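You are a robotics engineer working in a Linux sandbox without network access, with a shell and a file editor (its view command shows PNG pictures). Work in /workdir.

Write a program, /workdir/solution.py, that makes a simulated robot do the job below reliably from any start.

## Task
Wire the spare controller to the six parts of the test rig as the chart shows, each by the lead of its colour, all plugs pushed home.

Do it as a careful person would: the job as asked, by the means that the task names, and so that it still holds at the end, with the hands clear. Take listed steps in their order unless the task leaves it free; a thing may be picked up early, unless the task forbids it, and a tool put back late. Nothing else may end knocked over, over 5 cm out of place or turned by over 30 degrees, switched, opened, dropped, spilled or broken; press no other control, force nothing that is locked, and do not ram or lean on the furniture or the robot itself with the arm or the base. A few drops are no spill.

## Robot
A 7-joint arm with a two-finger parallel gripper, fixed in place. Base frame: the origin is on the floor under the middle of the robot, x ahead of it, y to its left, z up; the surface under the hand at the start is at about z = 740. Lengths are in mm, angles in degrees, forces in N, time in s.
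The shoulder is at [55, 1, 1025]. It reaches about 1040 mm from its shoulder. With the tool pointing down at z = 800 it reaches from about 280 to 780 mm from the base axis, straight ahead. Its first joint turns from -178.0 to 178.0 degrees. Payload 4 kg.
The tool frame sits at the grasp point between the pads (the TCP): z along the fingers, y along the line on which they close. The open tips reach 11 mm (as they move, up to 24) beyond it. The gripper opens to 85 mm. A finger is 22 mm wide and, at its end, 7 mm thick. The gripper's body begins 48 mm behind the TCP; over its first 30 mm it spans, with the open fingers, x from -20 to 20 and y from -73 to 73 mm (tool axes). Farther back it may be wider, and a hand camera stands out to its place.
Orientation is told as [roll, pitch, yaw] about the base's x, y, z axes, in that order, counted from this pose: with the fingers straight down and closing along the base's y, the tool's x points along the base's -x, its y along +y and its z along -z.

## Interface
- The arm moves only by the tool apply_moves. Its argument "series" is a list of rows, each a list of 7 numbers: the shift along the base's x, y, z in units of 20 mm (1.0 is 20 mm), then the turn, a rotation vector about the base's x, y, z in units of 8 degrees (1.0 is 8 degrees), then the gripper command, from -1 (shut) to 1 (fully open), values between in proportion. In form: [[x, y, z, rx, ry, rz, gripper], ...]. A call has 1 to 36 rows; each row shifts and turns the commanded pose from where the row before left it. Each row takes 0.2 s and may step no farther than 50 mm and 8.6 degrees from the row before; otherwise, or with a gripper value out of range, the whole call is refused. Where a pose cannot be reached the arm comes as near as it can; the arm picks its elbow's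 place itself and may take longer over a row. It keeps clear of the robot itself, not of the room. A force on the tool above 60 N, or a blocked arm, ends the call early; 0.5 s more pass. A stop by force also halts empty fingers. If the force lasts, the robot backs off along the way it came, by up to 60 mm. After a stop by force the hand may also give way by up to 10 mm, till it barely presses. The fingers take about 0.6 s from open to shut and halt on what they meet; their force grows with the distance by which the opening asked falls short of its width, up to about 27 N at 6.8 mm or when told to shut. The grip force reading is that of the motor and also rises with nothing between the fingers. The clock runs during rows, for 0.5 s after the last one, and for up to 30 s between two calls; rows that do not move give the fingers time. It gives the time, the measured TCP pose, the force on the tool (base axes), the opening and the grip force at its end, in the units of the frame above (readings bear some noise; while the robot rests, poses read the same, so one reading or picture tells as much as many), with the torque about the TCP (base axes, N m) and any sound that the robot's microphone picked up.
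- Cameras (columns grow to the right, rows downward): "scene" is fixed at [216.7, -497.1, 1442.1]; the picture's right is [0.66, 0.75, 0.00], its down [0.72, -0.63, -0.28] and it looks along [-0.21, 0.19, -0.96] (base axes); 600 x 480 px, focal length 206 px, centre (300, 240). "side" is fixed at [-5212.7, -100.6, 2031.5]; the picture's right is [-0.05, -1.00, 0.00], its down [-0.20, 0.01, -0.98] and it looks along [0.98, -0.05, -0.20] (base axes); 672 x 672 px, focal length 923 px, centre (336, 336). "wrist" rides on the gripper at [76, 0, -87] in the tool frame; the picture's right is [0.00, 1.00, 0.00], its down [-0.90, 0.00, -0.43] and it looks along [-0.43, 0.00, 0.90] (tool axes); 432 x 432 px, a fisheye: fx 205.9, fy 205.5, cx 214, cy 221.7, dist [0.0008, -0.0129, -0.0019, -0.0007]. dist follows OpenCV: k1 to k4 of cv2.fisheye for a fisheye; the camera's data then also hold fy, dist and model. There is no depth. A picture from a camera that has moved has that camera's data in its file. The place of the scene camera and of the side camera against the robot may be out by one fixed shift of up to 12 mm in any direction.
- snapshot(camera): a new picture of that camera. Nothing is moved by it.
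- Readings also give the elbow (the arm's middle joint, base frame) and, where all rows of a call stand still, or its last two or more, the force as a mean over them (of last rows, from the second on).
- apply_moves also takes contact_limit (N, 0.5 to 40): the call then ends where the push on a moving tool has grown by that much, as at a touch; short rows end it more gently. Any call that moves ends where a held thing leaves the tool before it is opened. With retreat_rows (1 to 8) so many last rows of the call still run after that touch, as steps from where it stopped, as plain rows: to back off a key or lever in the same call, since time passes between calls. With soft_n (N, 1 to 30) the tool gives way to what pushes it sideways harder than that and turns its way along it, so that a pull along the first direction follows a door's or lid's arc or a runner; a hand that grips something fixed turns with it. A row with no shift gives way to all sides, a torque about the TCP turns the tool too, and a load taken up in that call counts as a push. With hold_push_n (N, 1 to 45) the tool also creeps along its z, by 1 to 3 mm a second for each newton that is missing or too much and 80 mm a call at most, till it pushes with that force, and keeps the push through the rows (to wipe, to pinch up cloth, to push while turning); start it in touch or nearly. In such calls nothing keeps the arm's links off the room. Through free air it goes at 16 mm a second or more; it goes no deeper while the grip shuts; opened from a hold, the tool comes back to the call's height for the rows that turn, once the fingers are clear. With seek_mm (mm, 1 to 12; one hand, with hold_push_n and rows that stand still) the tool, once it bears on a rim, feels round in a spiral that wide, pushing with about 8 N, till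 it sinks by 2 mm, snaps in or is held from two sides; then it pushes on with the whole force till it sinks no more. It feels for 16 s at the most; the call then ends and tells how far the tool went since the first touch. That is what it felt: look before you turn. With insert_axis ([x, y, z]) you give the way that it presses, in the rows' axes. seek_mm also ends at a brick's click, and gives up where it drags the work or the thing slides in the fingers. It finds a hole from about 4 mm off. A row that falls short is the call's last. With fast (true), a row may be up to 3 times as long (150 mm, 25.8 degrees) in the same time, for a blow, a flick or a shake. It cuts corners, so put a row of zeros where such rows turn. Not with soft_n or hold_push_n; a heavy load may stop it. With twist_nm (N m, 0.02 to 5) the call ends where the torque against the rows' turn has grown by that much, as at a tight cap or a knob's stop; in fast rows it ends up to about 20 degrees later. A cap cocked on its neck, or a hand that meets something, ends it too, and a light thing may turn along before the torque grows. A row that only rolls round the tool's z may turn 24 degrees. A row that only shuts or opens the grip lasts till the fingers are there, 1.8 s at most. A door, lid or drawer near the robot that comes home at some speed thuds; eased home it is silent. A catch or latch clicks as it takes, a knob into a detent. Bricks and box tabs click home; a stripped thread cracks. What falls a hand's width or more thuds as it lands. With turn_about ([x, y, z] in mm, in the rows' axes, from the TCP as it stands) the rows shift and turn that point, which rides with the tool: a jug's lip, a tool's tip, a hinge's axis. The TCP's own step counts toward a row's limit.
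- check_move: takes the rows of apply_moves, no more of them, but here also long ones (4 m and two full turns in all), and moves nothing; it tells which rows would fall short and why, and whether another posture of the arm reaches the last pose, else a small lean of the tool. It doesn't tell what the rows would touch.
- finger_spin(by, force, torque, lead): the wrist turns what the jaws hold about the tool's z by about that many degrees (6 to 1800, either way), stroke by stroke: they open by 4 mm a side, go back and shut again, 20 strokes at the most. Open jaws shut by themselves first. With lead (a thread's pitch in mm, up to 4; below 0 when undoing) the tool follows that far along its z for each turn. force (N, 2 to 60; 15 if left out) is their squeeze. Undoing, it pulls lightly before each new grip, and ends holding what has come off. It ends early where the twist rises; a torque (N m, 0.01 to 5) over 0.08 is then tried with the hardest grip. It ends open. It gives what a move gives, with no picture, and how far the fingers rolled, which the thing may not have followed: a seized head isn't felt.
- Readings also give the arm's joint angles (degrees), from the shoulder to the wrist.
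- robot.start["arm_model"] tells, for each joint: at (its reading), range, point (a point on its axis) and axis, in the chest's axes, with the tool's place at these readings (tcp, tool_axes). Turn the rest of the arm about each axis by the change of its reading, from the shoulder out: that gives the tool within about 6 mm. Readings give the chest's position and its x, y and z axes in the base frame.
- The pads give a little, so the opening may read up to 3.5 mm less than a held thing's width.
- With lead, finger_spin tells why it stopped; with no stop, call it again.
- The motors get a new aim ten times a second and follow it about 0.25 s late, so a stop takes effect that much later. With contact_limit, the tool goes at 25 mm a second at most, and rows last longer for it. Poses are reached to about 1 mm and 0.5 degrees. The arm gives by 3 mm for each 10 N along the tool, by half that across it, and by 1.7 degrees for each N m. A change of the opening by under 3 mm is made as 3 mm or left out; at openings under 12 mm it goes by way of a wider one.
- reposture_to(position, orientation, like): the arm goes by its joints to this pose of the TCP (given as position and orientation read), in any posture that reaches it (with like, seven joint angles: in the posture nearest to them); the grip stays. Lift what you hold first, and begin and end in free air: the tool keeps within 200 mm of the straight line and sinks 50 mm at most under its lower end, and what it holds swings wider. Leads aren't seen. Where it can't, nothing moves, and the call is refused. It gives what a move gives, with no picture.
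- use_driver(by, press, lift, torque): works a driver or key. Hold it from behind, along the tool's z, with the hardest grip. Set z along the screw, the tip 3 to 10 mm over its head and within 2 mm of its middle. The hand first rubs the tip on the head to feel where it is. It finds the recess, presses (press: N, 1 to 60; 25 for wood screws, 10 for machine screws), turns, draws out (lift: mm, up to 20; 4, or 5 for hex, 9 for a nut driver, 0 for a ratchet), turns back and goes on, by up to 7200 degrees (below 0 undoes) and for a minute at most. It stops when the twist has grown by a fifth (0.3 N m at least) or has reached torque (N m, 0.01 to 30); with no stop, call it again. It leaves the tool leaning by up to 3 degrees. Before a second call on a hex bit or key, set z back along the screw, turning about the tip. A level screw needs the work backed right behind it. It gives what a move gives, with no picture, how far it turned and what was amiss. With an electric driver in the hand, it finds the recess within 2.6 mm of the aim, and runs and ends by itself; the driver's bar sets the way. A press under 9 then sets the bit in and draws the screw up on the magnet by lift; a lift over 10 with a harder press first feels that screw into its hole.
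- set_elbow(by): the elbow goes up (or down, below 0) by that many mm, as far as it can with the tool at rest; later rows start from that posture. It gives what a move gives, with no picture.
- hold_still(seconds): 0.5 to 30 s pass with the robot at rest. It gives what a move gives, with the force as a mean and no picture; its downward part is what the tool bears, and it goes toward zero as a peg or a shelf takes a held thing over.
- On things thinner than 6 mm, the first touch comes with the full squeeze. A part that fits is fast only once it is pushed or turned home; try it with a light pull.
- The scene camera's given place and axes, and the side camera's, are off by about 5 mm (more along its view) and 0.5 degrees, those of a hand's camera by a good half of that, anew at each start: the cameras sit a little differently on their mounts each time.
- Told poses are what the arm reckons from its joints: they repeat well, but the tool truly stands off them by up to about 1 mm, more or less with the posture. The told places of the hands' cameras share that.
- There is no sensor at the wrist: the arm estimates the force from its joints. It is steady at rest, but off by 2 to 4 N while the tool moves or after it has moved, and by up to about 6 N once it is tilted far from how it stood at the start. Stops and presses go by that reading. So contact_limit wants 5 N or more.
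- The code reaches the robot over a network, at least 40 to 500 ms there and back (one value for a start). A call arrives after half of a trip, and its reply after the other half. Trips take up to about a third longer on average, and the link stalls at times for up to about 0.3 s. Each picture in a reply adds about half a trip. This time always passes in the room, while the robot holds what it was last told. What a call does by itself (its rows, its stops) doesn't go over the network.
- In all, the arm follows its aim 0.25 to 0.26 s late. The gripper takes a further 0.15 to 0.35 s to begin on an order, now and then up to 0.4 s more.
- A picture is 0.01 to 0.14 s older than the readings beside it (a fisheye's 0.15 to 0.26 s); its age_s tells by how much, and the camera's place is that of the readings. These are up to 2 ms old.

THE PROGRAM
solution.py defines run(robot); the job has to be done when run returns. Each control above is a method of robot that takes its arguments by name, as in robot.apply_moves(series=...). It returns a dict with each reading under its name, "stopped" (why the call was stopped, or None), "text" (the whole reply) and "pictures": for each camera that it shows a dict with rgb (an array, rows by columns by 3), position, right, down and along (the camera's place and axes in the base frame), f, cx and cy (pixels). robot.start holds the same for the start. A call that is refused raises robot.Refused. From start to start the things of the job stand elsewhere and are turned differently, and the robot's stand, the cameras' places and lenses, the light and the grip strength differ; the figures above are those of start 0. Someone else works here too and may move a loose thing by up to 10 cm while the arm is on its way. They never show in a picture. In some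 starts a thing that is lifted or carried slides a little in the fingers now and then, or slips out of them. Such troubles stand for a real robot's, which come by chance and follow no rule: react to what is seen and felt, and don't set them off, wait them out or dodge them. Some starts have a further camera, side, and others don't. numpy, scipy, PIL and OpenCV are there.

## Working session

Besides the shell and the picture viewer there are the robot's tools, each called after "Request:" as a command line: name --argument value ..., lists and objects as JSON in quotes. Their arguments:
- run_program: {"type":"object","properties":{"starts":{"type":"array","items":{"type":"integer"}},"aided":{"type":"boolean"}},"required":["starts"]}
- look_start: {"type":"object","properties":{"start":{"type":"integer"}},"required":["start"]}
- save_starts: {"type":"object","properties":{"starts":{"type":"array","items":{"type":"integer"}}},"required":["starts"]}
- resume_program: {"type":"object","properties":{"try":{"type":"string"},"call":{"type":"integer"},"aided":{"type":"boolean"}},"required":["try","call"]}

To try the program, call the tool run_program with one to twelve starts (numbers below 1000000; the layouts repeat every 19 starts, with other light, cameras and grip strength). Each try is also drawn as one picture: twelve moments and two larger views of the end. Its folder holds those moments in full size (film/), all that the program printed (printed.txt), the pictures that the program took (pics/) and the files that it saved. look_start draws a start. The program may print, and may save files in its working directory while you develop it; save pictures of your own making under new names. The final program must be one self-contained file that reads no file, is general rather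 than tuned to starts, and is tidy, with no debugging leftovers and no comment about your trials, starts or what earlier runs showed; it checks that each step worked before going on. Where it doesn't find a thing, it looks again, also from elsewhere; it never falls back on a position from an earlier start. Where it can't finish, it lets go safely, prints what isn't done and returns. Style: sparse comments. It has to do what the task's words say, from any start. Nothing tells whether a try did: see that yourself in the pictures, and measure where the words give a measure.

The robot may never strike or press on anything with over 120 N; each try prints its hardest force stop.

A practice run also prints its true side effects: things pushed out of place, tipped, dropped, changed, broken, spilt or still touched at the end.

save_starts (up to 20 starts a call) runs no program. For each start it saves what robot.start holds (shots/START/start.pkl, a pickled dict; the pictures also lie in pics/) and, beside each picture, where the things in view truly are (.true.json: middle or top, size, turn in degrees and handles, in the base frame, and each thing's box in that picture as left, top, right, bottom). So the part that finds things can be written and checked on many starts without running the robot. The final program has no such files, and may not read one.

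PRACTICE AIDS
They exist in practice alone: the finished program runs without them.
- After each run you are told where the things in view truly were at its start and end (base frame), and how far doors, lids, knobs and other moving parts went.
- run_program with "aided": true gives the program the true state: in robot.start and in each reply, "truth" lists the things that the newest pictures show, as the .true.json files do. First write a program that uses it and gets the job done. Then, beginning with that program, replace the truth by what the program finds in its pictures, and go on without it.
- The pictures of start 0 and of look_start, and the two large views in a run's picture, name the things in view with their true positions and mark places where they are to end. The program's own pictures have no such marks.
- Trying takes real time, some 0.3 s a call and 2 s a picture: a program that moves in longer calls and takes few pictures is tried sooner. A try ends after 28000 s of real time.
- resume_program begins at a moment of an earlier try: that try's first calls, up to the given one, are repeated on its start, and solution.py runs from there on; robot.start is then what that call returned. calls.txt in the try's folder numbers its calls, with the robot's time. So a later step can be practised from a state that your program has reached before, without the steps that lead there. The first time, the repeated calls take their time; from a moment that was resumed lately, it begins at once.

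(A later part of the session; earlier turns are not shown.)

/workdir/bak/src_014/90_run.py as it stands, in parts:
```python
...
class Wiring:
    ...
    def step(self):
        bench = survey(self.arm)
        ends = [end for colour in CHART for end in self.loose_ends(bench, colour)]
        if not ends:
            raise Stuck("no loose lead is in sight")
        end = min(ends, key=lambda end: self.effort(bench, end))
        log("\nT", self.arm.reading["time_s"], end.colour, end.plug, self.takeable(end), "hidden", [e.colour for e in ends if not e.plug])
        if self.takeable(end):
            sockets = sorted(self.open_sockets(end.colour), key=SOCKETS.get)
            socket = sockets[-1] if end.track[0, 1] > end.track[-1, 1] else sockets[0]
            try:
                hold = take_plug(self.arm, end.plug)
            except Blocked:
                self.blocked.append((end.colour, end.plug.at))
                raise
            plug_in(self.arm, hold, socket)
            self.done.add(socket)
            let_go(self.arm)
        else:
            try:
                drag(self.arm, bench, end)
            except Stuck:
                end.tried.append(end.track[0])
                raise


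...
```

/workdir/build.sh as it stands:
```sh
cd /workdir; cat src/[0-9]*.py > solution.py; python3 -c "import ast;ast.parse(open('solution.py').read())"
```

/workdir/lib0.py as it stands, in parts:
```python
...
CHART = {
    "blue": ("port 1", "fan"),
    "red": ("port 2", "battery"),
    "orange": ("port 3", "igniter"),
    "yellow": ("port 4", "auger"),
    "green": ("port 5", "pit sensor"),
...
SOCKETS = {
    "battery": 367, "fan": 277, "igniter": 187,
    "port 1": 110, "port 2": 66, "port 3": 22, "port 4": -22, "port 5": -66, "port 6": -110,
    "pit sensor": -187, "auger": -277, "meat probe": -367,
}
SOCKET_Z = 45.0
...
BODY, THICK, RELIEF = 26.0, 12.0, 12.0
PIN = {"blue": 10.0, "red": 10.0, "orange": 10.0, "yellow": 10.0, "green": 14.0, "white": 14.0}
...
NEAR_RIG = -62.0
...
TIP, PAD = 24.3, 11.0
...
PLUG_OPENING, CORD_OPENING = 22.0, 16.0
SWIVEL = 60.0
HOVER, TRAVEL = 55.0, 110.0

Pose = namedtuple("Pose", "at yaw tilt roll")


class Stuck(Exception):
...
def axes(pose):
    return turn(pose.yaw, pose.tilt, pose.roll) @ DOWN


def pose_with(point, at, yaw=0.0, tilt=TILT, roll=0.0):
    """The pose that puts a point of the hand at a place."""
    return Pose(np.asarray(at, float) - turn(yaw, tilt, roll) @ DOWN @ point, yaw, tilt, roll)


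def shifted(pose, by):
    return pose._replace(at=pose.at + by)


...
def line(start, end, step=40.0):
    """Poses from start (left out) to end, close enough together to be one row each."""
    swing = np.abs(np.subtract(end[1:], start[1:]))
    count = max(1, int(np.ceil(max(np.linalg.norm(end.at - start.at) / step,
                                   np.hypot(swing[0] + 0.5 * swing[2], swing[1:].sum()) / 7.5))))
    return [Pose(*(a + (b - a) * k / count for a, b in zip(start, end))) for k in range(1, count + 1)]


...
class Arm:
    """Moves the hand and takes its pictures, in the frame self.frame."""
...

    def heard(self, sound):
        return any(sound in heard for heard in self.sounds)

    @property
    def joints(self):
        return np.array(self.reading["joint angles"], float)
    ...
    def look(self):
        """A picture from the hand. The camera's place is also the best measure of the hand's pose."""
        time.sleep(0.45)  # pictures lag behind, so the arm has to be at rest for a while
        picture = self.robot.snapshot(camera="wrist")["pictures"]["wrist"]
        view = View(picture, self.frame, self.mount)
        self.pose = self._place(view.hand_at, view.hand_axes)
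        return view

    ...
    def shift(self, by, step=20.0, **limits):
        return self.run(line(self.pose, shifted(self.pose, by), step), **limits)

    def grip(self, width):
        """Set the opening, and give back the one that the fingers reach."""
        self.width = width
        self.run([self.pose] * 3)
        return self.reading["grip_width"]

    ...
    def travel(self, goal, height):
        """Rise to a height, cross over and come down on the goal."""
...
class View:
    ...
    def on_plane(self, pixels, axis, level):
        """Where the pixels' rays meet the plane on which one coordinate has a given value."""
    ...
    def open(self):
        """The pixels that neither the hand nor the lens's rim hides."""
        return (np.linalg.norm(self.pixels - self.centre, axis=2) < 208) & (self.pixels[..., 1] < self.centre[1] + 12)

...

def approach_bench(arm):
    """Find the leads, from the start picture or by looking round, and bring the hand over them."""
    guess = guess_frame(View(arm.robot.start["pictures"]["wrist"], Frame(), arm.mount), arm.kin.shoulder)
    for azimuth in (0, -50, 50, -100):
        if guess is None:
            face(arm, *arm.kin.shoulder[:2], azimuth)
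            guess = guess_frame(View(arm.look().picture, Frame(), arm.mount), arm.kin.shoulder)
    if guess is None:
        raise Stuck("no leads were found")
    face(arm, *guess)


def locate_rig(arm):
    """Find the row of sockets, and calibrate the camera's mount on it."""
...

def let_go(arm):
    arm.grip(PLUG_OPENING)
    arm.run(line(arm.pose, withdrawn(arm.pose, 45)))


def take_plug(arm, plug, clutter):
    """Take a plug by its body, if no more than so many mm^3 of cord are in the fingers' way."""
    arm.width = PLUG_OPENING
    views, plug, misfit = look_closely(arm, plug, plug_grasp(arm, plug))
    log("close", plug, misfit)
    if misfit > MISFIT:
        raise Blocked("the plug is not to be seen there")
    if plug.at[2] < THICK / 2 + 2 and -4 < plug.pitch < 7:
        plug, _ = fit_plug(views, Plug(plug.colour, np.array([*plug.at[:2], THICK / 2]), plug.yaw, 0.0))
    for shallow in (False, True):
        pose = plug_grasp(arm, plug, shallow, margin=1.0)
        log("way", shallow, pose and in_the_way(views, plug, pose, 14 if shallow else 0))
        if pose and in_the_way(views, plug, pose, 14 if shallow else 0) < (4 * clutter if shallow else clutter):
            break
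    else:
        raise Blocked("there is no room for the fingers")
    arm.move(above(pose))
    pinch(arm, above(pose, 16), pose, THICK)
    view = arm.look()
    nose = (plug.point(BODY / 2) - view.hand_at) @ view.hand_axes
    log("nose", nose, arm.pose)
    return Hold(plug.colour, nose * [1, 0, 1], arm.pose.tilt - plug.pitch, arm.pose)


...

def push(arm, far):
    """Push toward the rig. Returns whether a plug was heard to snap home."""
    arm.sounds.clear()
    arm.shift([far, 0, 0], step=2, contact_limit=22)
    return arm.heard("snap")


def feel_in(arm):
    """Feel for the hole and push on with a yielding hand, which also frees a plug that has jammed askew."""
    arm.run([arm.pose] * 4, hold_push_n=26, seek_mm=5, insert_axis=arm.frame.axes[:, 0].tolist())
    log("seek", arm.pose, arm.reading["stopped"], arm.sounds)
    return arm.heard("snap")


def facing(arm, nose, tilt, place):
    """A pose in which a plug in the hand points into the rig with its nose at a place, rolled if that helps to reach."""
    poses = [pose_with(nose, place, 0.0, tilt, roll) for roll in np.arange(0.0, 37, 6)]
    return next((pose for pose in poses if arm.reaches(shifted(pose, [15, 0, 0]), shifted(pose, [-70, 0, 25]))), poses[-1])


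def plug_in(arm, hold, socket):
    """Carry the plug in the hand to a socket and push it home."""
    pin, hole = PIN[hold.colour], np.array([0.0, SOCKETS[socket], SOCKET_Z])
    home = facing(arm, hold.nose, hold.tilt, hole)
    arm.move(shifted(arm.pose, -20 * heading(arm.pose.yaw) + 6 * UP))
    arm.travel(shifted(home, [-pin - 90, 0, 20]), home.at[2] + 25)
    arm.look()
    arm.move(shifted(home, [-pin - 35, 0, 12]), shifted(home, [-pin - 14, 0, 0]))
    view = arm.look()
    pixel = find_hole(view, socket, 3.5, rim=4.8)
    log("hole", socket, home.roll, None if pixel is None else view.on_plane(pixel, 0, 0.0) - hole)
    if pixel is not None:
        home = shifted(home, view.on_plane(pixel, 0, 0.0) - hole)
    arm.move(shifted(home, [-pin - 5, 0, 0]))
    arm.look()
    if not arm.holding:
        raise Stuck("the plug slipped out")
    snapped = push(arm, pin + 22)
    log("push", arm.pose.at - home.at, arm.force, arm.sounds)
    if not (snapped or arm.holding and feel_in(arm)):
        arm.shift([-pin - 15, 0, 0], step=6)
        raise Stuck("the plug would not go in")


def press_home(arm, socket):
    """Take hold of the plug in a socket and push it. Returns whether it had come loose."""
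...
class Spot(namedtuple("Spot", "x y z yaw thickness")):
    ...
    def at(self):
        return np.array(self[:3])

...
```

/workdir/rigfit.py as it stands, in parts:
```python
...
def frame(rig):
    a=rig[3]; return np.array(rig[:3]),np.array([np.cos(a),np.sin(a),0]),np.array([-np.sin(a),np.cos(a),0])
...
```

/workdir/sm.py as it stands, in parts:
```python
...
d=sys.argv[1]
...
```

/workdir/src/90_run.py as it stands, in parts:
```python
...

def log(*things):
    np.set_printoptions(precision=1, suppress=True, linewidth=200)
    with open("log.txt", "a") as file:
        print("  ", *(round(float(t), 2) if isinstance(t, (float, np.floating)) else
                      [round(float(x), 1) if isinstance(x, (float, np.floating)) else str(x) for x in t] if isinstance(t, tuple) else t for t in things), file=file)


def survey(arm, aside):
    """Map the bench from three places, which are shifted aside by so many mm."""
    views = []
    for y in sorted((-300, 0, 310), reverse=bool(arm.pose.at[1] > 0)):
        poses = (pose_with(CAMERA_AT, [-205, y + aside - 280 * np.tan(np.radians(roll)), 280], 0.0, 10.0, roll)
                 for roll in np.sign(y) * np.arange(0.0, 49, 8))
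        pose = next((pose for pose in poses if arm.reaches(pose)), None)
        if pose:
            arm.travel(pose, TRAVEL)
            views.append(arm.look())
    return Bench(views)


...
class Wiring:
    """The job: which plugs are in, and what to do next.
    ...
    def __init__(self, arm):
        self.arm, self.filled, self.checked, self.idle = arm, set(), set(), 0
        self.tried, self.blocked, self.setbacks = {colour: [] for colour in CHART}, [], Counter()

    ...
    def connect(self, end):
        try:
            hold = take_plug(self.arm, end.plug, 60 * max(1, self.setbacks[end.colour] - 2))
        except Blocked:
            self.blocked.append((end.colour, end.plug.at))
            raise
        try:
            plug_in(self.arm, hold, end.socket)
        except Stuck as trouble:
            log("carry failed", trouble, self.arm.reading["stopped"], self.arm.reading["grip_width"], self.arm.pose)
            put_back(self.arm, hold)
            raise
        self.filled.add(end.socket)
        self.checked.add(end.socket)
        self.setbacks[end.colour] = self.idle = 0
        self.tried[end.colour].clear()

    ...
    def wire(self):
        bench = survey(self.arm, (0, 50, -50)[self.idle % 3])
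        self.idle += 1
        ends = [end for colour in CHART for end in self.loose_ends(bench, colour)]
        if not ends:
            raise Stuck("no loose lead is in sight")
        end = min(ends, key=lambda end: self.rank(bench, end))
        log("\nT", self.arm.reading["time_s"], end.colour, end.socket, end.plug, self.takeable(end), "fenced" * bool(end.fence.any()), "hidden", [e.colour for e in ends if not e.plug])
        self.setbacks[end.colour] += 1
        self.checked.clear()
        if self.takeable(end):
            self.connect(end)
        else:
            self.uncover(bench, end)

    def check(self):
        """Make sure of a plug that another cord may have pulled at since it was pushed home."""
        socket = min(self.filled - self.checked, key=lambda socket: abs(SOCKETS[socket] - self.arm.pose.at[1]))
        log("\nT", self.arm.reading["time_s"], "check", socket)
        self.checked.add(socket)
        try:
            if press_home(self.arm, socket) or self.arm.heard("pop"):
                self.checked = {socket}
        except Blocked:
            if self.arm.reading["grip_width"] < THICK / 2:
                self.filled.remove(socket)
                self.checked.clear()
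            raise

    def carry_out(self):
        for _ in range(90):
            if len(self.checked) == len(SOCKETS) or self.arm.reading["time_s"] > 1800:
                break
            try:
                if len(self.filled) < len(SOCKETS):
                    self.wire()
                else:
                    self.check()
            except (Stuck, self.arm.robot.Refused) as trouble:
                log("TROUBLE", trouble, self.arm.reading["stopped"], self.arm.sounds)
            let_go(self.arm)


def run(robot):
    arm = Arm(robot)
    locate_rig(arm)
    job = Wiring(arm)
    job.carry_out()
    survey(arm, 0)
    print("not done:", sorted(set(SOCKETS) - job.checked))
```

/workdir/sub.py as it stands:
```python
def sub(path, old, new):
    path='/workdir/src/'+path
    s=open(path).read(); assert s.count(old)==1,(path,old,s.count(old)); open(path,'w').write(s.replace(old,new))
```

```bash
cd /workdir && python3 - <<'E'
from sub import sub
sub('10_arm.py','''    def heard(self, sound):
        return any(sound in heard for heard in self.sounds)
''','''    def heard(self, sound):
        """Whether a sound has been heard since this was last asked."""
        before, self.sounds = self.sounds, [heard for heard in self.sounds if sound not in heard]
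        return self.sounds != before
''')
sub('50_hand.py','''def let_go(arm):
    arm.grip(PLUG_OPENING)
''','''def let_go(arm):
    """Open the fingers and draw back. A plug that is held over the bench is set down first."""
    if arm.holding and arm.pose.at[0] < NEAR_RIG and arm.pose.at[2] > TIP + 20:
        arm.shift([0, 0, TIP + 10 - arm.pose.at[2]], contact_limit=12)
    arm.grip(PLUG_OPENING)
''')
sub('50_hand.py','''    if plug.at[2] < THICK / 2 + 2 and -4 < plug.pitch < 7:
''','''    plug = plug._replace(pitch=plug.pitch - (3.0 if plug.colour == "white" else 1.0))  # shading makes it look nose up
    if plug.at[2] < THICK / 2 + 1.8 and abs(plug.pitch) < 2.5:
''')
s=open('src/50_hand.py').read()
a=s.index('def push(arm, far):'); b=s.index('def facing(')
s=s[:a]+'''def firm(arm):
    """The hardest push that won't slide a plug through the fingers."""
    return float(np.clip(0.8 * arm.reading["gripper_force"], 22, 28))


def push(arm, far):
    """Push toward the rig. Returns whether a plug was heard to snap home."""
    arm.heard("snap")
    arm.shift([far, 0, 0], step=2, contact_limit=firm(arm))
    return arm.heard("snap")


def bear_on(arm, pose, rows, force, **options):
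    """Go to a pose and stay there for some rows, while creeping toward the rig with a steady force."""
    arm.run(line(arm.pose, pose) + [pose] * rows, hold_push_n=force, insert_axis=arm.frame.axes[:, 0].tolist(), **options)
    return arm.heard("snap")


def ease_in(arm, hold):
    """Feel for the hole if the pin has missed it, and rock the plug if it has jammed. Returns whether it snapped home."""
    pin, start, force = PIN[hold.colour], arm.pose, firm(arm)
    tip = hold.nose + axes(start).T @ [pin, 0, 0]
    snapped = (start.at + axes(start) @ tip)[0] < 2 and bear_on(arm, start, 3, force, seek_mm=5)
    log("seek", arm.pose.at + axes(arm.pose) @ tip, arm.pose.tilt, snapped, (arm.reading["stopped"] or "")[:40])
    for swing in (0, 4, -4, 8, -8):
        if arm.holding and not snapped:
            pose = pose_with(tip, arm.pose.at + axes(arm.pose) @ tip, start.yaw, max(start.tilt + swing, 5.0), start.roll)
            snapped = bear_on(arm, pose, 5, force)
            log("rock", swing, arm.pose.at + axes(arm.pose) @ tip, arm.pose.tilt, arm.force, snapped)
    if arm.holding:
        bear_on(arm, arm.pose, 3, 6.0)
        log("relax", arm.pose.at + axes(arm.pose) @ tip, arm.force)
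    return snapped


'''+s[b:]
open('src/50_hand.py','w').write(s)
sub('50_hand.py','''None if pixel is None else view.on_plane(pixel, 0, 0.0) - hole)
    if pixel is not None:
        home = shifted(home, view.on_plane(pixel, 0, 0.0) - hole)
''','''None if pixel is None else view.on_plane(pixel, 2, SOCKET_Z) - hole)
    if pixel is not None:
        home = shifted(home, view.on_plane(pixel, 2, SOCKET_Z) - hole)
''')
sub('50_hand.py','''    log("push", arm.pose.at - home.at, arm.force, arm.sounds)
    if not (snapped or arm.holding and feel_in(arm)):
''','''    log("push", arm.pose.at - home.at, arm.force, snapped)
    if not (snapped or arm.holding and ease_in(arm, hold)):
''')
sub('50_hand.py','''arm.force, arm.sounds)
    return snapped''','''arm.force, [snapped] * snapped)
    return snapped''')
sub('90_run.py','''            arm.travel(pose, TRAVEL)
''','''            arm.travel(pose, pose.at[2])
''')
s=open('src/90_run.py').read()
a=s.index('    def check(self):')
s=s[:a]+'''    def check(self):
        """Make sure of a plug that another cord may have pulled at since it was pushed home."""
        socket = min(self.filled - self.checked, key=lambda socket: abs(SOCKETS[socket] - self.arm.pose.at[1]))
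        log("\\nT", self.arm.reading["time_s"], "check", socket)
        self.checked.add(socket)
        try:
            if press_home(self.arm, socket):
                self.checked = {socket}
        except Blocked:
            if self.arm.reading["grip_width"] < THICK / 2:
                self.filled.remove(socket)
                self.checked.remove(socket)
            raise

    def step(self):
        if self.arm.heard("pop"):
            log("POP")
            self.checked, self.alarmed = set(), True
        if self.filled - self.checked and (self.alarmed or len(self.filled) == len(SOCKETS)):
            self.check()
        else:
            self.wire()

    def carry_out(self):
        """A step that fails is dropped, and the next one starts from a new look at the bench."""
        for _ in range(MOST_STEPS):
            if len(self.checked) == len(SOCKETS) or self.idle > PATIENCE:
                break
            try:
                self.step()
            except (Stuck, self.arm.robot.Refused, ValueError, IndexError) as trouble:
                log("TROUBLE", repr(trouble), self.arm.reading["stopped"], self.arm.sounds)
            let_go(self.arm)
        self.arm.shift([-60, 0, 110])


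def run(robot):
    arm = Arm(robot)
    job = Wiring(arm)
    for _ in range(3):
        try:
            locate_rig(arm)
        except (Stuck, robot.Refused) as trouble:
            print(f"Could not locate the rig: {trouble}")
        else:
            job.carry_out()
            break
    for colour, sockets in CHART.items():
        for socket in sockets:
            if socket not in job.checked:
                print(f"Not done: the {colour} plug is not {'known to be home' if socket in job.filled else 'plugged in'} at {socket}.")
    if len(job.checked) == len(SOCKETS):
        print("All six leads are wired as the chart shows, and every plug is home.")
'''
open('src/90_run.py','w').write(s)
sub('90_run.py','''        self.arm, self.filled, self.checked, self.idle = arm, set(), set(), 0
''','''        self.arm, self.filled, self.checked, self.idle, self.alarmed = arm, set(), set(), 0, False
''')
sub('90_run.py','''        bench = survey(self.arm, (0, 50, -50)[self.idle % 3])
        self.idle += 1
''','''        self.idle, self.alarmed = self.idle + 1, False
        bench = survey(self.arm, (-50, 0, 50)[self.idle % 3])
''')
sub('00_head.py','''HOVER, TRAVEL = 55.0, 110.0
''','''HOVER, TRAVEL = 55.0, 110.0

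# Steps allowed in all, and in a row without getting a plug in.
MOST_STEPS, PATIENCE = 130, 25
''')
sub('30_rig.py','''    approach_bench(arm)
    first''','''    arm.mount = np.zeros(6)
    approach_bench(arm)
    first''')
E
sed -i 's/l=re.sub(r. \\\[\[-\\d. \]+\\\] ., . .,l)/pass/' sm.py; grep -n "startswith('push')" sm.py; sh build.sh; cp solution.py lib0.py; python3 -c "import lib0"; cat > strip.py <<'E'
"""final build: no log lines"""
import re,ast
s=open('/workdir/solution.py').read()
a=s.index('def log(*things):'); b=s.index('def survey(')
s=s[:a]+s[b:]
s=re.sub(r'(except [^\n]*?) as trouble:\n( +)log\("TROUBLE"[^\n]*\n',r'\1:\n\2pass\n',s)
s=re.sub(r'except Stuck as trouble:\n +log\([^\n]*\n','except Stuck:\n',s)
s=re.sub(r'(?m)^ +log\(.*\n','',s)
ast.parse(s); assert 'log(' not in s
open('/workdir/solution.py','w').write(s)
E
```

```text
25:        if l.startswith('push'): l=re.sub(r' \[[-\d. ]+\] ',' ',l)
```

```bash
cd /workdir && python3 - <<'E'
from sub import sub
s=open('src/90_run.py').read()
a=s.index('    def step(self):'); b=s.index('def run(robot):')
s=s[:a]+'''    def carry_out(self):
        """A step that fails, or whose pictures make no sense, is dropped; the next one starts from a new look."""
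        for _ in range(MOST_STEPS):
            if self.arm.heard("pop"):
                log("POP")
                self.checked, self.alarmed = set(), True
            if len(self.checked) == len(SOCKETS) or self.idle > PATIENCE:
                break
            try:
                if self.filled - self.checked and (self.alarmed or len(self.filled) == len(SOCKETS)):
                    self.check()
                else:
                    self.wire()
            except (Stuck, self.arm.robot.Refused, ValueError, IndexError) as trouble:
                log("TROUBLE", repr(trouble), self.arm.reading["stopped"], self.arm.sounds)
                print(f"Planning anew: {trouble}.")
            let_go(self.arm)
        self.arm.shift([-60, 0, 110])


'''+s[b:]
open('src/90_run.py','w').write(s)
t=open('sm.py').read()
t=t.replace("""l=re.sub(r' \\[[-\\d. ]+\\] ',' ',l)""","""l=re.sub(r'\\] \\[[-\\d. ]+\\] ','] ',l)""")
open('sm.py','w').write(t)
t=open('strip.py').read()
t='\n'.join(l for l in t.split('\n') if 'TROUBLE' not in l)
open('strip.py','w').write(t)
E
grep -n "startswith('push')" sm.py; sh build.sh; cp solution.py lib0.py; python3 -c "import lib0"; cp solution.py bak/sol_024.py
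```

```text
25:        if l.startswith('push'): l=re.sub(r'\] \[[-\d. ]+\] ','] ',l)
```

Request:
run_program --starts '[38,39,40,41,43,45,47,50,52,53,55,56]'

```text
start 38: the program ran to its end; ended at 904 s after 535 calls; force stops 0; side effects: none; picture: runs/024_start38/film.png
truly, at the start (base frame, mm): blue lead middle [406.0, -422.0, 743.0]; blue plug middle [681.0, -420.0, 746.0], turned 101.0 degrees; blue plug middle [130.0, -425.0, 746.0], turned 88.0 degrees; red lead middle [443.0, -225.0, 743.0]; red plug middle [717.0, -257.0, 746.0], turned 10.0 degrees; red plug middle [168.0, -197.0, 746.0], turned 25.0 degrees; orange lead middle [325.0, -368.0, 743.0]; orange plug middle [601.0, -361.0, 746.0], turned 26.0 degrees; orange plug middle [49.0, -375.0, 746.0], turned -4.0 degrees; yellow lead middle [137.0, -306.0, 743.0]; yellow plug middle [400.0, -251.0, 746.0], turned -85.0 degrees; yellow plug middle [-134.0, -317.0, 746.0], turned 100.0 degrees; green lead middle [215.0, -430.0, 743.0]; green plug middle [489.0, -472.0, 746.0], turned 63.0 degrees; green plug middle [-62.0, -416.0, 746.0], turned 47.0 degrees; white lead middle [176.0, -266.0, 743.0]
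truly, at the end (base frame, mm): blue lead middle [450.0, -334.0, 757.0]; blue plug middle [567.0, -466.0, 785.0], turned -22.0 degrees; blue plug middle [400.0, -466.0, 784.0], turned 79.0 degrees; red lead middle [506.0, -341.0, 760.0]; red plug middle [657.0, -466.0, 785.0], turned 7.0 degrees; red plug middle [356.0, -466.0, 784.0], turned 72.0 degrees; orange lead middle [422.0, -353.0, 758.0]; orange plug middle [477.0, -466.0, 785.0], turned -71.0 degrees; orange plug middle [312.0, -465.0, 784.0], turned 84.0 degrees; yellow lead middle [132.0, -337.0, 758.0]; yellow plug middle [268.0, -466.0, 784.0], turned -43.0 degrees; yellow plug middle [13.0, -466.0, 784.0], turned 93.0 degrees; green lead middle [161.0, -325.0, 759.0]; green plug middle [224.0, -468.0, 785.0], turned -33.0 degrees; green plug middle [103.0, -468.0, 784.0], turned 37.0 degrees; white lead middle [54.0, -333.0, 760.0]
All six leads are wired as the chart shows, and every plug is home.

start 39: the program ran to its end; ended at 878 s after 554 calls; force stops 0; side effects: none; picture: runs/024_start39/film.png
truly, at the start (base frame, mm): blue lead middle [547.0, 391.0, 743.0]; blue plug middle [513.0, 664.0, 746.0], turned -171.0 degrees; blue plug middle [573.0, 119.0, 746.0], turned 4.0 degrees; red lead middle [342.0, 180.0, 743.0]; red plug middle [336.0, 456.0, 746.0], turned 145.0 degrees; red plug middle [348.0, -95.0, 746.0], turned 151.0 degrees; orange lead middle [512.0, 260.0, 743.0]; orange plug middle [571.0, 528.0, 746.0], turned 64.0 degrees; orange plug middle [477.0, -13.0, 746.0], turned 151.0 degrees; yellow lead middle [380.0, 255.0, 743.0]; yellow plug middle [386.0, 531.0, 746.0], turned 21.0 degrees; yellow plug middle [374.0, -21.0, 746.0],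 turned 147.0 degrees; green lead middle [555.0, 186.0, 744.0]; green plug middle [549.0, 461.0, 750.0], turned 150.0 degrees; green plug middle [544.0, -91.0, 746.0], turned 16.0 degrees; white lead middle [455.0, 109.0, 743.0]
truly, at the end (base frame, mm): blue lead middle [481.0, 455.0, 756.0]; blue plug middle [615.0, 518.0, 784.0], turned 30.0 degrees; blue plug middle [616.0, 350.0, 785.0], turned 103.0 degrees; red lead middle [492.0, 457.0, 760.0]; red plug middle [615.0, 607.0, 785.0], turned 86.0 degrees; red plug middle [616.0, 306.0, 785.0], turned 139.0 degrees; orange lead middle [501.0, 294.0, 759.0]; orange plug middle [615.0, 427.0, 785.0], turned 28.0 degrees; orange plug middle [616.0, 262.0, 785.0], turned 128.0 degrees; yellow lead middle [484.0, 93.0, 762.0]; yellow plug middle [616.0, 218.0, 785.0], turned 28.0 degrees; yellow plug middle [616.0, -37.0, 784.0], turned -179.0 degrees; green lead middle [481.0, 102.0, 758.0]; green plug middle [618.0, 174.0, 785.0], turned 75.0 degrees; green plug middle [618.0, 53.0, 785.0], turned -162.0 degrees; white lead middle [484.0, -3.0, 757.0]
Planning anew: the fingers shut to 0.3 mm.
Planning anew: there is no room for the fingers.
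Planning anew: there is no room for the fingers.
All six leads are wired as the chart shows, and every plug is home.

start 40: the program ran to its end; ended at 1199 s after 655 calls; force stops 0; side effects: none; picture: runs/024_start40/film.png
truly, at the start (base frame, mm): blue lead middle [456.0, 332.0, 743.0]; blue plug middle [413.0, 603.0, 746.0], turned -166.0 degrees; blue plug middle [466.0, 58.0, 749.0], turned 8.0 degrees; red lead middle [406.0, 277.0, 743.0]; red plug middle [455.0, 548.0, 746.0], turned -101.0 degrees; red plug middle [361.0, 5.0, 746.0], turned 172.0 degrees; orange lead middle [521.0, 204.0, 743.0]; orange plug middle [536.0, 480.0, 746.0], turned 93.0 degrees; orange plug middle [504.0, -71.0, 746.0], turned 24.0 degrees; yellow lead middle [327.0, 46.0, 743.0]; yellow plug middle [342.0, 321.0, 746.0], turned 19.0 degrees; yellow plug middle [311.0, -229.0, 746.0], turned 145.0 degrees; green lead middle [468.0, 96.0, 743.0]; green plug middle [441.0, 371.0, 746.0], turned 13.0 degrees; green plug middle [499.0, -179.0, 746.0], turned -164.0 degrees; white lead middle [496.0, 20.0, 744.0]
truly, at the end (base frame, mm): blue lead middle [429.0, 400.0, 757.0]; blue plug middle [565.0, 467.0, 785.0], turned 62.0 degrees; blue plug middle [566.0, 300.0, 785.0], turned -126.0 degrees; red lead middle [442.0, 402.0, 760.0]; red plug middle [565.0, 256.0, 784.0], turned -168.0 degrees; orange lead middle [439.0, 277.0, 756.0]; orange plug middle [565.0, 377.0, 784.0], turned 81.0 degrees; orange plug middle [565.0, 212.0, 784.0], turned 167.0 degrees; yellow lead middle [434.0, 44.0, 760.0]; yellow plug middle [566.0, 168.0, 784.0], turned -2.0 degrees; yellow plug middle [566.0, -87.0, 785.0], turned -116.0 degrees;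 green lead middle [440.0, 89.0, 758.0]; green plug middle [568.0, 124.0, 785.0], turned 82.0 degrees; green plug middle [568.0, 3.0, 785.0], turned -145.0 degrees; white lead middle [438.0, -48.0, 755.0]; white plug middle [568.0, 80.0, 785.0], turned 72.0 degrees
Planning anew: there is no room for the fingers.
Planning anew: the fingers shut to 0.0 mm.
Planning anew: the fingers shut to 0.8 mm.
Planning anew: the plug is not to be seen there.
Planning anew: there is no room for the fingers.
All six leads are wired as the chart shows, and every plug is home.

start 41: the program ran to its end; ended at 967 s after 581 calls; force stops 0; side effects: none; picture: runs/024_start41/film.png
truly, at the start (base frame, mm): blue lead middle [468.0, -303.0, 743.0]; blue plug middle [744.0, -308.0, 746.0], turned -7.0 degrees; blue plug middle [194.0, -282.0, 746.0], turned -16.0 degrees; red lead middle [314.0, -212.0, 743.0]; red plug middle [583.0, -211.0, 746.0], turned -102.0 degrees; red plug middle [41.0, -215.0, 746.0], turned -90.0 degrees; orange lead middle [416.0, -421.0, 743.0]; orange plug middle [691.0, -424.0, 746.0], turned -96.0 degrees; orange plug middle [141.0, -421.0, 746.0], turned 15.0 degrees; yellow lead middle [430.0, -216.0, 743.0]; yellow plug middle [703.0, -224.0, 746.0], turned -67.0 degrees; yellow plug middle [158.0, -202.0, 746.0], turned 101.0 degrees; green lead middle [323.0, -387.0, 743.0]; green plug middle [596.0, -441.0, 746.0], turned 161.0 degrees; green plug middle [48.0, -345.0, 746.0], turned 46.0 degrees; white lead middle [357.0, -324.0, 743.0]
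truly, at the end (base frame, mm): blue lead middle [591.0, -328.0, 756.0]; blue plug middle [500.0, -466.0, 785.0], turned 90.0 degrees; red lead middle [606.0, -342.0, 760.0]; red plug middle [456.0, -466.0, 785.0], turned 115.0 degrees; orange lead middle [437.0, -402.0, 757.0]; orange plug middle [577.0, -466.0, 784.0], turned 180.0 degrees; orange plug middle [412.0, -466.0, 784.0], turned 26.0 degrees; yellow lead middle [242.0, -333.0, 762.0]; yellow plug middle [368.0, -466.0, 785.0], turned -117.0 degrees; yellow plug middle [113.0, -466.0, 784.0], turned 145.0 degrees; green lead middle [233.0, -329.0, 758.0]; green plug middle [324.0, -468.0, 785.0], turned -50.0 degrees; green plug middle [203.0, -468.0, 785.0], turned 48.0 degrees; white lead middle [173.0, -340.0, 758.0]; white plug middle [280.0, -468.0, 785.0], turned -54.0 degrees; white plug middle [23.0, -468.0, 784.0], turned 123.0 degrees
Planning anew: there is no room for the fingers.
Planning anew: the plug would not go in.
All six leads are wired as the chart shows, and every plug is home.

start 43: the program ran to its end; ended at 1086 s after 624 calls; force stops 0; side effects: none; picture: runs/024_start43/film.png
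truly, at the start (base frame, mm): blue lead middle [440.0, 406.0, 743.0]; blue plug middle [385.0, 676.0, 746.0], turned 96.0 degrees; blue plug middle [495.0, 136.0, 746.0], turned -175.0 degrees; red lead middle [255.0, 236.0, 743.0]; red plug middle [252.0, 512.0, 746.0], turned 144.0 degrees; red plug middle [258.0, -40.0, 746.0], turned 151.0 degrees; orange lead middle [408.0, 316.0, 743.0]; orange plug middle [371.0, 590.0, 746.0], turned 110.0 degrees; orange plug middle [445.0, 43.0, 746.0], turned 93.0 degrees; yellow lead middle [332.0, 157.0, 743.0]; yellow plug middle [295.0, 430.0, 746.0], turned 25.0 degrees; yellow plug middle [383.0, -113.0, 746.0], turned -140.0 degrees; green lead middle [499.0, 289.0, 743.0]; green plug middle [503.0, 11.0, 746.0], turned 171.0 degrees; white lead middle [364.0, 84.0, 743.0]; white plug middle [378.0, 362.0, 746.0], turned -9.0 degrees
truly, at the end (base frame, mm): blue lead middle [380.0, 453.0, 756.0]; blue plug middle [516.0, 517.0, 785.0], turned 20.0 degrees; blue plug middle [516.0, 350.0, 785.0], turned 103.0 degrees; red lead middle [391.0, 461.0, 761.0]; red plug middle [516.0, 607.0, 785.0], turned 84.0 degrees; red plug middle [516.0, 306.0, 785.0], turned 137.0 degrees; orange lead middle [420.0, 389.0, 761.0]; orange plug middle [516.0, 427.0, 785.0], turned 83.0 degrees; orange plug middle [516.0, 262.0, 784.0], turned -178.0 degrees; yellow lead middle [384.0, 92.0, 760.0]; yellow plug middle [516.0, 218.0, 785.0], turned 39.0 degrees; yellow plug middle [516.0, -37.0, 785.0], turned -175.0 degrees; green lead middle [429.0, 179.0, 760.0]; green plug middle [518.0, 174.0, 785.0], turned 71.0 degrees; green plug middle [518.0, 53.0, 785.0], turned 90.0 degrees; white lead middle [384.0, 10.0, 758.0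]
Planning anew: the plug is not to be seen there.
Planning anew: there is no room for the fingers.
Planning anew: the arm stopped short.
All six leads are wired as the chart shows, and every plug is home.

start 45: the program ran to its end; ended at 801 s after 519 calls; force stops 0; side effects: none; picture: runs/024_start45/film.png
truly, at the start (base frame, mm): blue lead middle [502.0, 292.0, 743.0]; blue plug middle [485.0, 568.0, 746.0], turned 97.0 degrees; blue plug middle [519.0, 17.0, 746.0], turned 157.0 degrees; red lead middle [400.0, 204.0, 743.0]; red plug middle [403.0, 479.0, 746.0], turned 143.0 degrees; red plug middle [397.0, -72.0, 746.0], turned 149.0 degrees; orange lead middle [643.0, 311.0, 743.0]; orange plug middle [654.0, 586.0, 746.0], turned 169.0 degrees; orange plug middle [628.0, 35.0, 746.0], turned 75.0 degrees; yellow lead middle [440.0, 160.0, 743.0]; yellow plug middle [437.0, 436.0, 746.0], turned 23.0 degrees; yellow plug middle [444.0, -116.0, 746.0], turned 149.0 degrees; green lead middle [622.0, 191.0, 743.0]; green plug middle [625.0, 468.0, 746.0], turned 23.0 degrees; green plug middle [605.0, -86.0, 746.0], turned 161.0 degrees; white lead middle [489.0, 106.0, 743.0]
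truly, at the end (base frame, mm): blue lead middle [534.0, 382.0, 758.0]; blue plug middle [665.0, 468.0, 785.0], turned 82.0 degrees; blue plug middle [666.0, 300.0, 785.0], turned 175.0 degrees; red lead middle [540.0, 398.0, 762.0]; red plug middle [666.0, 256.0, 785.0], turned -158.0 degrees; orange lead middle [547.0, 347.0, 757.0]; orange plug middle [666.0, 377.0, 785.0], turned -88.0 degrees; orange plug middle [666.0, 212.0, 784.0], turned 131.0 degrees; yellow lead middle [534.0, 41.0, 760.0]; yellow plug middle [666.0, 168.0, 785.0], turned 64.0 degrees; yellow plug middle [666.0, -87.0, 785.0], turned -122.0 degrees; green lead middle [600.0, 107.0, 765.0]; green plug middle [668.0, 124.0, 785.0], turned 87.0 degrees; green plug middle [668.0, 3.0, 785.0], turned -90.0 degrees; white lead middle [534.0, -49.0, 758.0]; white plug middle [668.0, 80.0, 785.0], turned 69.0 degrees
Planning anew: there is no room for the fingers.
All six leads are wired as the chart shows, and every plug is home.

start 47: the program ran to its end; ended at 984 s after 591 calls; force stops 0; side effects: none; picture: runs/024_start47/film.png
truly, at the start (base frame, mm): blue lead middle [331.0, 436.0, 743.0]; blue plug middle [348.0, 711.0, 746.0], turned 90.0 degrees; blue plug middle [313.0, 161.0, 746.0], turned 150.0 degrees; red lead middle [269.0, 360.0, 743.0]; red plug middle [302.0, 634.0, 746.0], turned 129.0 degrees; red plug middle [237.0, 86.0, 746.0], turned 133.0 degrees; orange lead middle [484.0, 494.0, 743.0]; orange plug middle [490.0, 769.0, 746.0], turned 107.0 degrees; orange plug middle [477.0, 218.0, 746.0], turned 86.0 degrees; yellow lead middle [277.0, 275.0, 743.0]; yellow plug middle [267.0, 550.0, 746.0], turned -92.0 degrees; yellow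 plug middle [273.0, -1.0, 746.0], turned 121.0 degrees; green lead middle [393.0, 332.0, 743.0]; green plug middle [409.0, 610.0, 746.0], turned 1.0 degrees; green plug middle [378.0, 55.0, 746.0], turned 172.0 degrees; white lead middle [420.0, 187.0, 743.0]
truly, at the end (base frame, mm): blue lead middle [380.0, 543.0, 758.0]; blue plug middle [515.0, 617.0, 785.0], turned 90.0 degrees; blue plug middle [516.0, 450.0, 785.0], turned 144.0 degrees; red lead middle [391.0, 556.0, 762.0]; red plug middle [515.0, 707.0, 785.0], turned 92.0 degrees; red plug middle [516.0, 406.0, 785.0], turned -102.0 degrees; orange lead middle [387.0, 416.0, 759.0]; orange plug middle [515.0, 528.0, 785.0], turned -87.0 degrees; orange plug middle [516.0, 362.0, 785.0], turned 170.0 degrees; yellow lead middle [385.0, 180.0, 760.0]; yellow plug middle [516.0, 318.0, 785.0], turned -29.0 degrees; yellow plug middle [516.0, 63.0, 784.0], turned -111.0 degrees; green lead middle [380.0, 205.0, 755.0]; green plug middle [518.0, 274.0, 785.0], turned 74.0 degrees; green plug middle [518.0, 153.0, 784.0], turned 91.0 degrees; white lead middle [413.0, 56.0, 761.0]
Planning anew: there is no room for the fingers.
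Planning anew: there is no room for the fingers.
All six leads are wired as the chart shows, and every plug is home.

start 50: the program ran to its end; ended at 958 s after 557 calls; force stops 0; side effects: none; picture: runs/024_start50/film.png
truly, at the start (base frame, mm): blue lead middle [272.0, -476.0, 743.0]; blue plug middle [543.0, -516.0, 746.0], turned -21.0 degrees; blue plug middle [-2.0, -465.0, 746.0], turned -18.0 degrees; red lead middle [394.0, -265.0, 743.0]; red plug middle [670.0, -278.0, 746.0], turned 51.0 degrees; red plug middle [119.0, -252.0, 746.0], turned 57.0 degrees; orange lead middle [361.0, -481.0, 743.0]; orange plug middle [630.0, -471.0, 746.0], turned -101.0 degrees; orange plug middle [89.0, -503.0, 746.0], turned -92.0 degrees; yellow lead middle [217.0, -291.0, 743.0]; yellow plug middle [493.0, -299.0, 746.0], turned -69.0 degrees; yellow plug middle [-58.0, -283.0, 746.0], turned 57.0 degrees; green lead middle [303.0, -390.0, 743.0]; green plug middle [580.0, -391.0, 746.0], turned -86.0 degrees; green plug middle [24.0, -388.0, 746.0], turned 84.0 degrees; white lead middle [369.0, -338.0, 743.0]
truly, at the end (base frame, mm): blue lead middle [534.0, -379.0, 757.0]; blue plug middle [617.0, -516.0, 784.0], turned -84.0 degrees; blue plug middle [450.0, -515.0, 784.0], turned 39.0 degrees; red lead middle [555.0, -391.0, 761.0]; red plug middle [707.0, -516.0, 785.0], turned -3.0 degrees; red plug middle [406.0, -516.0, 784.0], turned 88.0 degrees; orange lead middle [445.0, -379.0, 756.0]; orange plug middle [527.0, -516.0, 785.0], turned -24.0 degrees; orange plug middle [362.0, -516.0, 784.0], turned 55.0 degrees; yellow lead middle [178.0, -388.0, 758.0]; yellow plug middle [318.0, -516.0, 784.0], turned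 -83.0 degrees; yellow plug middle [63.0, -515.0, 784.0], turned 83.0 degrees; green lead middle [174.0, -391.0, 758.0]; green plug middle [274.0, -518.0, 785.0], turned -67.0 degrees; green plug middle [153.0, -518.0, 784.0], turned 93.0 degrees; white lead middle [106.0, -384.0, 759.0]
Planning anew: there is no room for the fingers.
All six leads are wired as the chart shows, and every plug is home.

start 52: the program ran to its end; ended at 1116 s after 629 calls; force stops 0; side effects: none; picture: runs/024_start52/film.png
truly, at the start (base frame, mm): blue lead middle [339.0, 388.0, 743.0]; blue plug middle [303.0, 661.0, 746.0], turned 178.0 degrees; blue plug middle [370.0, 115.0, 746.0], turned -135.0 degrees; red lead middle [235.0, 409.0, 743.0]; red plug middle [235.0, 685.0, 746.0], turned 143.0 degrees; red plug middle [234.0, 133.0, 746.0], turned 150.0 degrees; orange lead middle [493.0, 424.0, 743.0]; orange plug middle [497.0, 700.0, 746.0], turned 58.0 degrees; orange plug middle [489.0, 149.0, 746.0], turned 102.0 degrees; yellow lead middle [349.0, 132.0, 743.0]; yellow plug middle [388.0, 405.0, 746.0], turned 175.0 degrees; yellow plug middle [310.0, -141.0, 746.0], turned 77.0 degrees; green lead middle [446.0, 301.0, 743.0]; green plug middle [476.0, 577.0, 746.0], turned -17.0 degrees; green plug middle [417.0, 25.0, 746.0], turned -175.0 degrees; white lead middle [400.0, 218.0, 743.0]
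truly, at the end (base frame, mm): blue lead middle [399.0, 501.0, 760.0]; blue plug middle [515.0, 567.0, 785.0], turned -106.0 degrees; blue plug middle [516.0, 400.0, 785.0], turned -114.0 degrees; red lead middle [390.0, 505.0, 760.0]; red plug middle [515.0, 657.0, 785.0], turned 91.0 degrees; red plug middle [516.0, 356.0, 785.0], turned -127.0 degrees; orange lead middle [410.0, 337.0, 759.0]; orange plug middle [516.0, 477.0, 785.0], turned -29.0 degrees; orange plug middle [516.0, 312.0, 785.0], turned -118.0 degrees; yellow lead middle [384.0, 142.0, 759.0]; yellow plug middle [516.0, 268.0, 785.0], turned -12.0 degrees; yellow plug middle [516.0, 13.0, 784.0], turned -130.0 degrees; green lead middle [433.0, 225.0, 756.0]; green plug middle [518.0, 224.0, 785.0], turned 87.0 degrees; green plug middle [518.0, 103.0, 785.0], turned 81.0 degrees; white lead middle [390.0, 38.0, 757.0]
Planning anew: there is no room for the fingers.
All six leads are wired as the chart shows, and every plug is home.

start 53: the program ran to its end; ended at 1131 s after 581 calls; force stops 0; side effects: none; picture: runs/024_start53/film.png
truly, at the start (base frame, mm): blue lead middle [498.0, 317.0, 743.0]; blue plug middle [441.0, 583.0, 746.0], turned -179.0 degrees; blue plug middle [553.0, 52.0, 746.0], turned 7.0 degrees; red lead middle [426.0, 228.0, 743.0]; red plug middle [442.0, 503.0, 746.0], turned 3.0 degrees; red plug middle [409.0, -48.0, 746.0], turned 135.0 degrees; orange lead middle [585.0, 154.0, 743.0]; orange plug middle [591.0, 430.0, 746.0], turned 105.0 degrees; orange plug middle [579.0, -122.0, 746.0], turned 84.0 degrees; yellow lead middle [383.0, -12.0, 743.0]; yellow plug middle [378.0, 264.0, 746.0], turned 23.0 degrees;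 yellow plug middle [389.0, -288.0, 746.0], turned 149.0 degrees; green lead middle [497.0, 174.0, 743.0]; green plug middle [496.0, 449.0, 746.0], turned -9.0 degrees; green plug middle [493.0, -103.0, 746.0], turned -171.0 degrees; white lead middle [465.0, 17.0, 743.0]
truly, at the end (base frame, mm): blue lead middle [478.0, 346.0, 757.0]; blue plug middle [616.0, 417.0, 785.0], turned -54.0 degrees; blue plug middle [616.0, 250.0, 784.0], turned 169.0 degrees; red lead middle [492.0, 352.0, 761.0]; red plug middle [616.0, 507.0, 785.0], turned -24.0 degrees; red plug middle [615.0, 206.0, 784.0], turned -173.0 degrees; orange lead middle [487.0, 284.0, 759.0]; orange plug middle [616.0, 327.0, 785.0], turned 7.0 degrees; orange plug middle [616.0, 162.0, 784.0], turned 180.0 degrees; yellow lead middle [484.0, -9.0, 759.0]; yellow plug middle [616.0, 118.0, 784.0], turned -19.0 degrees; yellow plug middle [616.0, -137.0, 785.0], turned -151.0 degrees; green lead middle [501.0, -49.0, 761.0]; green plug middle [618.0, 74.0, 785.0], turned 7.0 degrees; green plug middle [618.0, -47.0, 785.0], turned 99.0 degrees; white lead middle [499.0, -133.0, 757.0]
Planning anew: the arm stopped short.
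Planning anew: there is no room for the fingers.
All six leads are wired as the chart shows, and every plug is home.

start 55: the program ran to its end; ended at 1115 s after 731 calls; force stops 0; side effects: none; picture: runs/024_start55/film.png
truly, at the start (base frame, mm): blue lead middle [434.0, 231.0, 743.0]; blue plug middle [389.0, 499.0, 746.0], turned 15.0 degrees; blue plug middle [482.0, -35.0, 746.0], turned 0.0 degrees; red lead middle [247.0, 203.0, 743.0]; red plug middle [246.0, 478.0, 746.0], turned 143.0 degrees; red plug middle [248.0, -73.0, 746.0], turned 150.0 degrees; orange lead middle [447.0, 239.0, 743.0]; orange plug middle [444.0, 514.0, 746.0], turned 171.0 degrees; orange plug middle [446.0, -34.0, 746.0], turned 175.0 degrees; yellow lead middle [287.0, 89.0, 743.0]; yellow plug middle [300.0, 364.0, 746.0], turned 44.0 degrees; yellow plug middle [272.0, -186.0, 746.0], turned 126.0 degrees; green lead middle [418.0, 140.0, 744.0]; green plug middle [468.0, 407.0, 746.0], turned -39.0 degrees; green plug middle [398.0, -131.0, 746.0], turned -161.0 degrees; white lead middle [317.0, 158.0, 743.0]
truly, at the end (base frame, mm): blue lead middle [384.0, 408.0, 756.0]; blue plug middle [516.0, 467.0, 784.0], turned 1.0 degrees; blue plug middle [516.0, 300.0, 784.0], turned 148.0 degrees; red lead middle [392.0, 411.0, 759.0]; red plug middle [516.0, 557.0, 785.0], turned -4.0 degrees; red plug middle [516.0, 256.0, 785.0], turned 171.0 degrees; orange lead middle [450.0, 292.0, 762.0]; orange plug middle [516.0, 377.0, 785.0], turned -94.0 degrees; orange plug middle [516.0, 212.0, 784.0], turned 151.0 degrees; yellow lead middle [384.0, 38.0, 761.0]; yellow plug middle [516.0, 168.0, 784.0], turned -2.0 degrees; yellow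 plug middle [516.0, -87.0, 785.0], turned -152.0 degrees; green lead middle [401.0, 12.0, 761.0]; green plug middle [518.0, 124.0, 785.0], turned -90.0 degrees; green plug middle [518.0, 3.0, 784.0], turned 168.0 degrees; white lead middle [384.0, -44.0, 758.0]
Planning anew: there is no room for the fingers.
Planning anew: there is no room for the fingers.
Planning anew: the arm stopped short.
Planning anew: the fingers shut to 0.0 mm.
Planning anew: the arm stopped short.
Planning anew: the fingers shut to 0.0 mm.
Planning anew: the plug would not go in.
All six leads are wired as the chart shows, and every plug is home.

start 56: the program ran to its end; ended at 926 s after 584 calls; force stops 0; side effects: none; picture: runs/024_start56/film.png
truly, at the start (base frame, mm): blue lead middle [547.0, 275.0, 743.0]; blue plug middle [498.0, 545.0, 746.0], turned 180.0 degrees; blue plug middle [600.0, 6.0, 746.0], turned 7.0 degrees; red lead middle [364.0, 319.0, 743.0]; red plug middle [357.0, 594.0, 746.0], turned 145.0 degrees; red plug middle [371.0, 43.0, 746.0], turned 151.0 degrees; orange lead middle [502.0, 274.0, 745.0]; orange plug middle [549.0, 546.0, 746.0], turned 170.0 degrees; orange plug middle [476.0, 0.0, 746.0], turned -6.0 degrees; yellow lead middle [399.0, 61.0, 743.0]; yellow plug middle [388.0, 337.0, 746.0], turned 25.0 degrees; yellow plug middle [410.0, -214.0, 746.0], turned 150.0 degrees; green lead middle [575.0, 309.0, 744.0]; green plug middle [572.0, 583.0, 746.0], turned -11.0 degrees; green plug middle [563.0, 33.0, 746.0], turned 21.0 degrees; white lead middle [532.0, 194.0, 743.0]
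truly, at the end (base frame, mm): blue lead middle [498.0, 392.0, 757.0]; blue plug middle [615.0, 350.0, 785.0], turned 121.0 degrees; red lead middle [492.0, 454.0, 761.0]; red plug middle [616.0, 306.0, 785.0], turned 164.0 degrees; orange lead middle [479.0, 325.0, 761.0]; orange plug middle [616.0, 427.0, 785.0], turned 90.0 degrees; orange plug middle [616.0, 262.0, 785.0], turned 90.0 degrees; yellow lead middle [484.0, 83.0, 760.0]; yellow plug middle [616.0, 218.0, 785.0], turned 12.0 degrees; yellow plug middle [616.0, -37.0, 784.0], turned -180.0 degrees; green lead middle [480.0, 140.0, 757.0]; green plug middle [618.0, 174.0, 785.0], turned 77.0 degrees; green plug middle [618.0, 53.0, 785.0], turned 147.0 degrees; white lead middle [486.0, 13.0, 757.0]; white plug middle [618.0, 130.0, 785.0], turned 22.0 degrees; white plug middle [618.0, -127.0, 785.0], turned -157.0 degrees
Planning anew: there is no room for the fingers.
Planning anew: there is no room for the fingers.
Planning anew: there is no room for the fingers.
All six leads are wired as the chart shows, and every plug is home.
```

```bash
cd /workdir; python3 - <<'E'
import re,glob
n=0
for d in sorted(glob.glob('runs/024_*')):
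    t=open(d+'/log.txt').read()
    for s in re.split(r'\nT ',t)[1:]:
        m=re.search(r'push (\[.*?\]) (\[.*?\]) (\S+)',s)
        n+=bool(m)
        if m and m[3]!='True':
            g=re.search(r'pinch (\S+) (\S+)',s); c=re.search(r'close .*?(\[[-\d. ]+\]).*?, (\S+), (\S+)\]',s)
            h=re.search(r'hole (.*)',s)
            print(d[-2:],s.split()[0],s.split()[1],'grip',g[1],g[2],'at',c[1],'pitch',c[3],h[1],'stop',m[1],'OK' if 'TROUBLE' not in s else '--')
            for l in s.split('\n'):
                if re.match(r'\s*(seek|rock|relax)',l): print('      ',l.strip())
        elif 'stopped short' in s or 'POP' in s or 'shut to' in s or 'not to be seen' in s:
            print(d[-2:],'!!',re.sub(r'\s+',' ',s)[:70],'...',re.sub(r'\s+',' ',s[s.find('TROUBLE'):])[:200])
print(n)
E
```

```text
39 !! 183.1 blue port 1 ['blue', '[ -54.7 -138.1 6. ]', -90.8, 0.0] False fe ... TROUBLE Blocked('the fingers shut to 0.3 mm') None [] 
40 !! 277.9 orange port 3 ['orange', '[ -75.7 -260.9 6. ]', -93.5, 0.0] Fals ... TROUBLE Blocked('the fingers shut to 0.0 mm') None [] 
40 !! 305.7 orange port 3 ['orange', '[ -76.3 -261.3 6. ]', -87.0, 0.0] Fals ... TROUBLE Blocked('the fingers shut to 0.8 mm') None [] 
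40 !! 666.5 blue port 1 ['blue', '[-121.6 -110.4 6. ]', -135.5, 0.0] True hi ... TROUBLE Blocked('the plug is not to be seen there') None [] 
41 566.1 red grip 12.0 27.6 at [-263.6 -349.6    6.3] pitch 0.7 port 2 0.0 [-0.1  0.4 -0. ] stop [-2.3  0.6 -3.7] --
       seek [ 6.9 66.8 40.7] 13.4 False stopped in row 14: the force on the tool
       rock 0 [ 7.5 66.6 39.7] 11.6 [-21.5  -6.5   6.1] False
       rock 4 [12.2 66.7 39.1] 17.4 [-20.6  -5.    5.7] False
       rock -4 [12.1 66.7 36.8] 9.4 [-21.6  -5.4   1.7] False
       rock 8 [12.9 66.6 39.3] 21.4 [-21.8  -5.5   7. ] False
       rock -8 [11.6 66.9 35.1] 5.4 [-22.3  -7.   -0.4] False
       relax [11.3 66.7 34.9] [-5.4 -1.8 -5.7]
43 !! 184.3 green pit sensor ['green', '[-124.2 -151.2 6. ]', -125.4, 0.0] T ... TROUBLE Blocked('the plug is not to be seen there') None [] 
43 !! 753.9 yellow auger ['yellow', '[-122.8 -371.4 6. ]', -48.6, 0.0] False ... TROUBLE Stuck('the arm stopped short') stopped in row 5: the force on the tool changed by as much as was asked; the commanded pose now lies on the row's line, as far along as the tool got [] 
53 !! 567.8 white port 6 ['white', '[-159.7 103.6 6. ]', 82.4, 0.0] False fe ... TROUBLE Stuck('the arm stopped short') stopped in row 11: the force on the tool changed by as much as was asked; the commanded pose now lies on the row's line, as far along as the tool got [] 
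55 !! 395.0 blue port 1 ['blue', '[ -53.8 -196. 6. ]', -72.4, 0.0] False fen ... TROUBLE Stuck('the arm stopped short') stopped in row 5: the force on the tool changed by as much as was asked; the commanded pose now lies on the row's line, as far along as the tool got [] 
55 !! 426.5 blue port 1 ['blue', '[ -53.7 -196.3 6. ]', -71.6, 0.0] False fe ... TROUBLE Blocked('the fingers shut to 0.0 mm') None [] 
55 !! 454.1 blue port 1 ['blue', '[ -53.9 -196.3 6. ]', -65.6, 0.0] False fe ... TROUBLE Stuck('the arm stopped short') stopped in row 12: the force on the tool changed by as much as was asked; the commanded pose now lies on the row's line, as far along as the tool got [] 
55 !! 496.3 blue port 1 ['blue', '[-112.9 1.5 6. ]', -65.9, 0.0] True hidden ...  
55 !! 540.3 check igniter pinch 0.0 23.7 [-0.6 0.2 -0.2] [ 0.4 -0.9 1.6] TRO ... TROUBLE Blocked('the fingers shut to 0.0 mm') None [] 
55 606.6 orange grip 14.1 29.0 at [-310.3  404.1    6.8] pitch -1.9 igniter 0.0 [-0.   0.7 -0. ] stop [-5.1 -0.8 -1.5] --
       seek [  4.8 186.8  43.5] 15.15 False stopped in row 13: the force on the tool
       rock 0 [  6.4 186.9  42.5] 13.5 [-21.9  -2.8   2.6] False
       rock 4 [  7.8 186.8  43.5] 19.15 [-24.2  -4.6   6.3] False
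       rock -4 [  8.9 186.7  41.2] 11.15 [-24.2  -4.6   1.3] False
       rock 8 [  9.7 186.5  43.8] 23.15 [-23.1  -4.5   8. ] False
       rock -8 [ 10.7 186.7  40.1] 7.15 [-22.9  -4.5  -1. ] False
       relax [ 10.7 186.5  40.3] [-5.8  0.9 -5.6]
147
```

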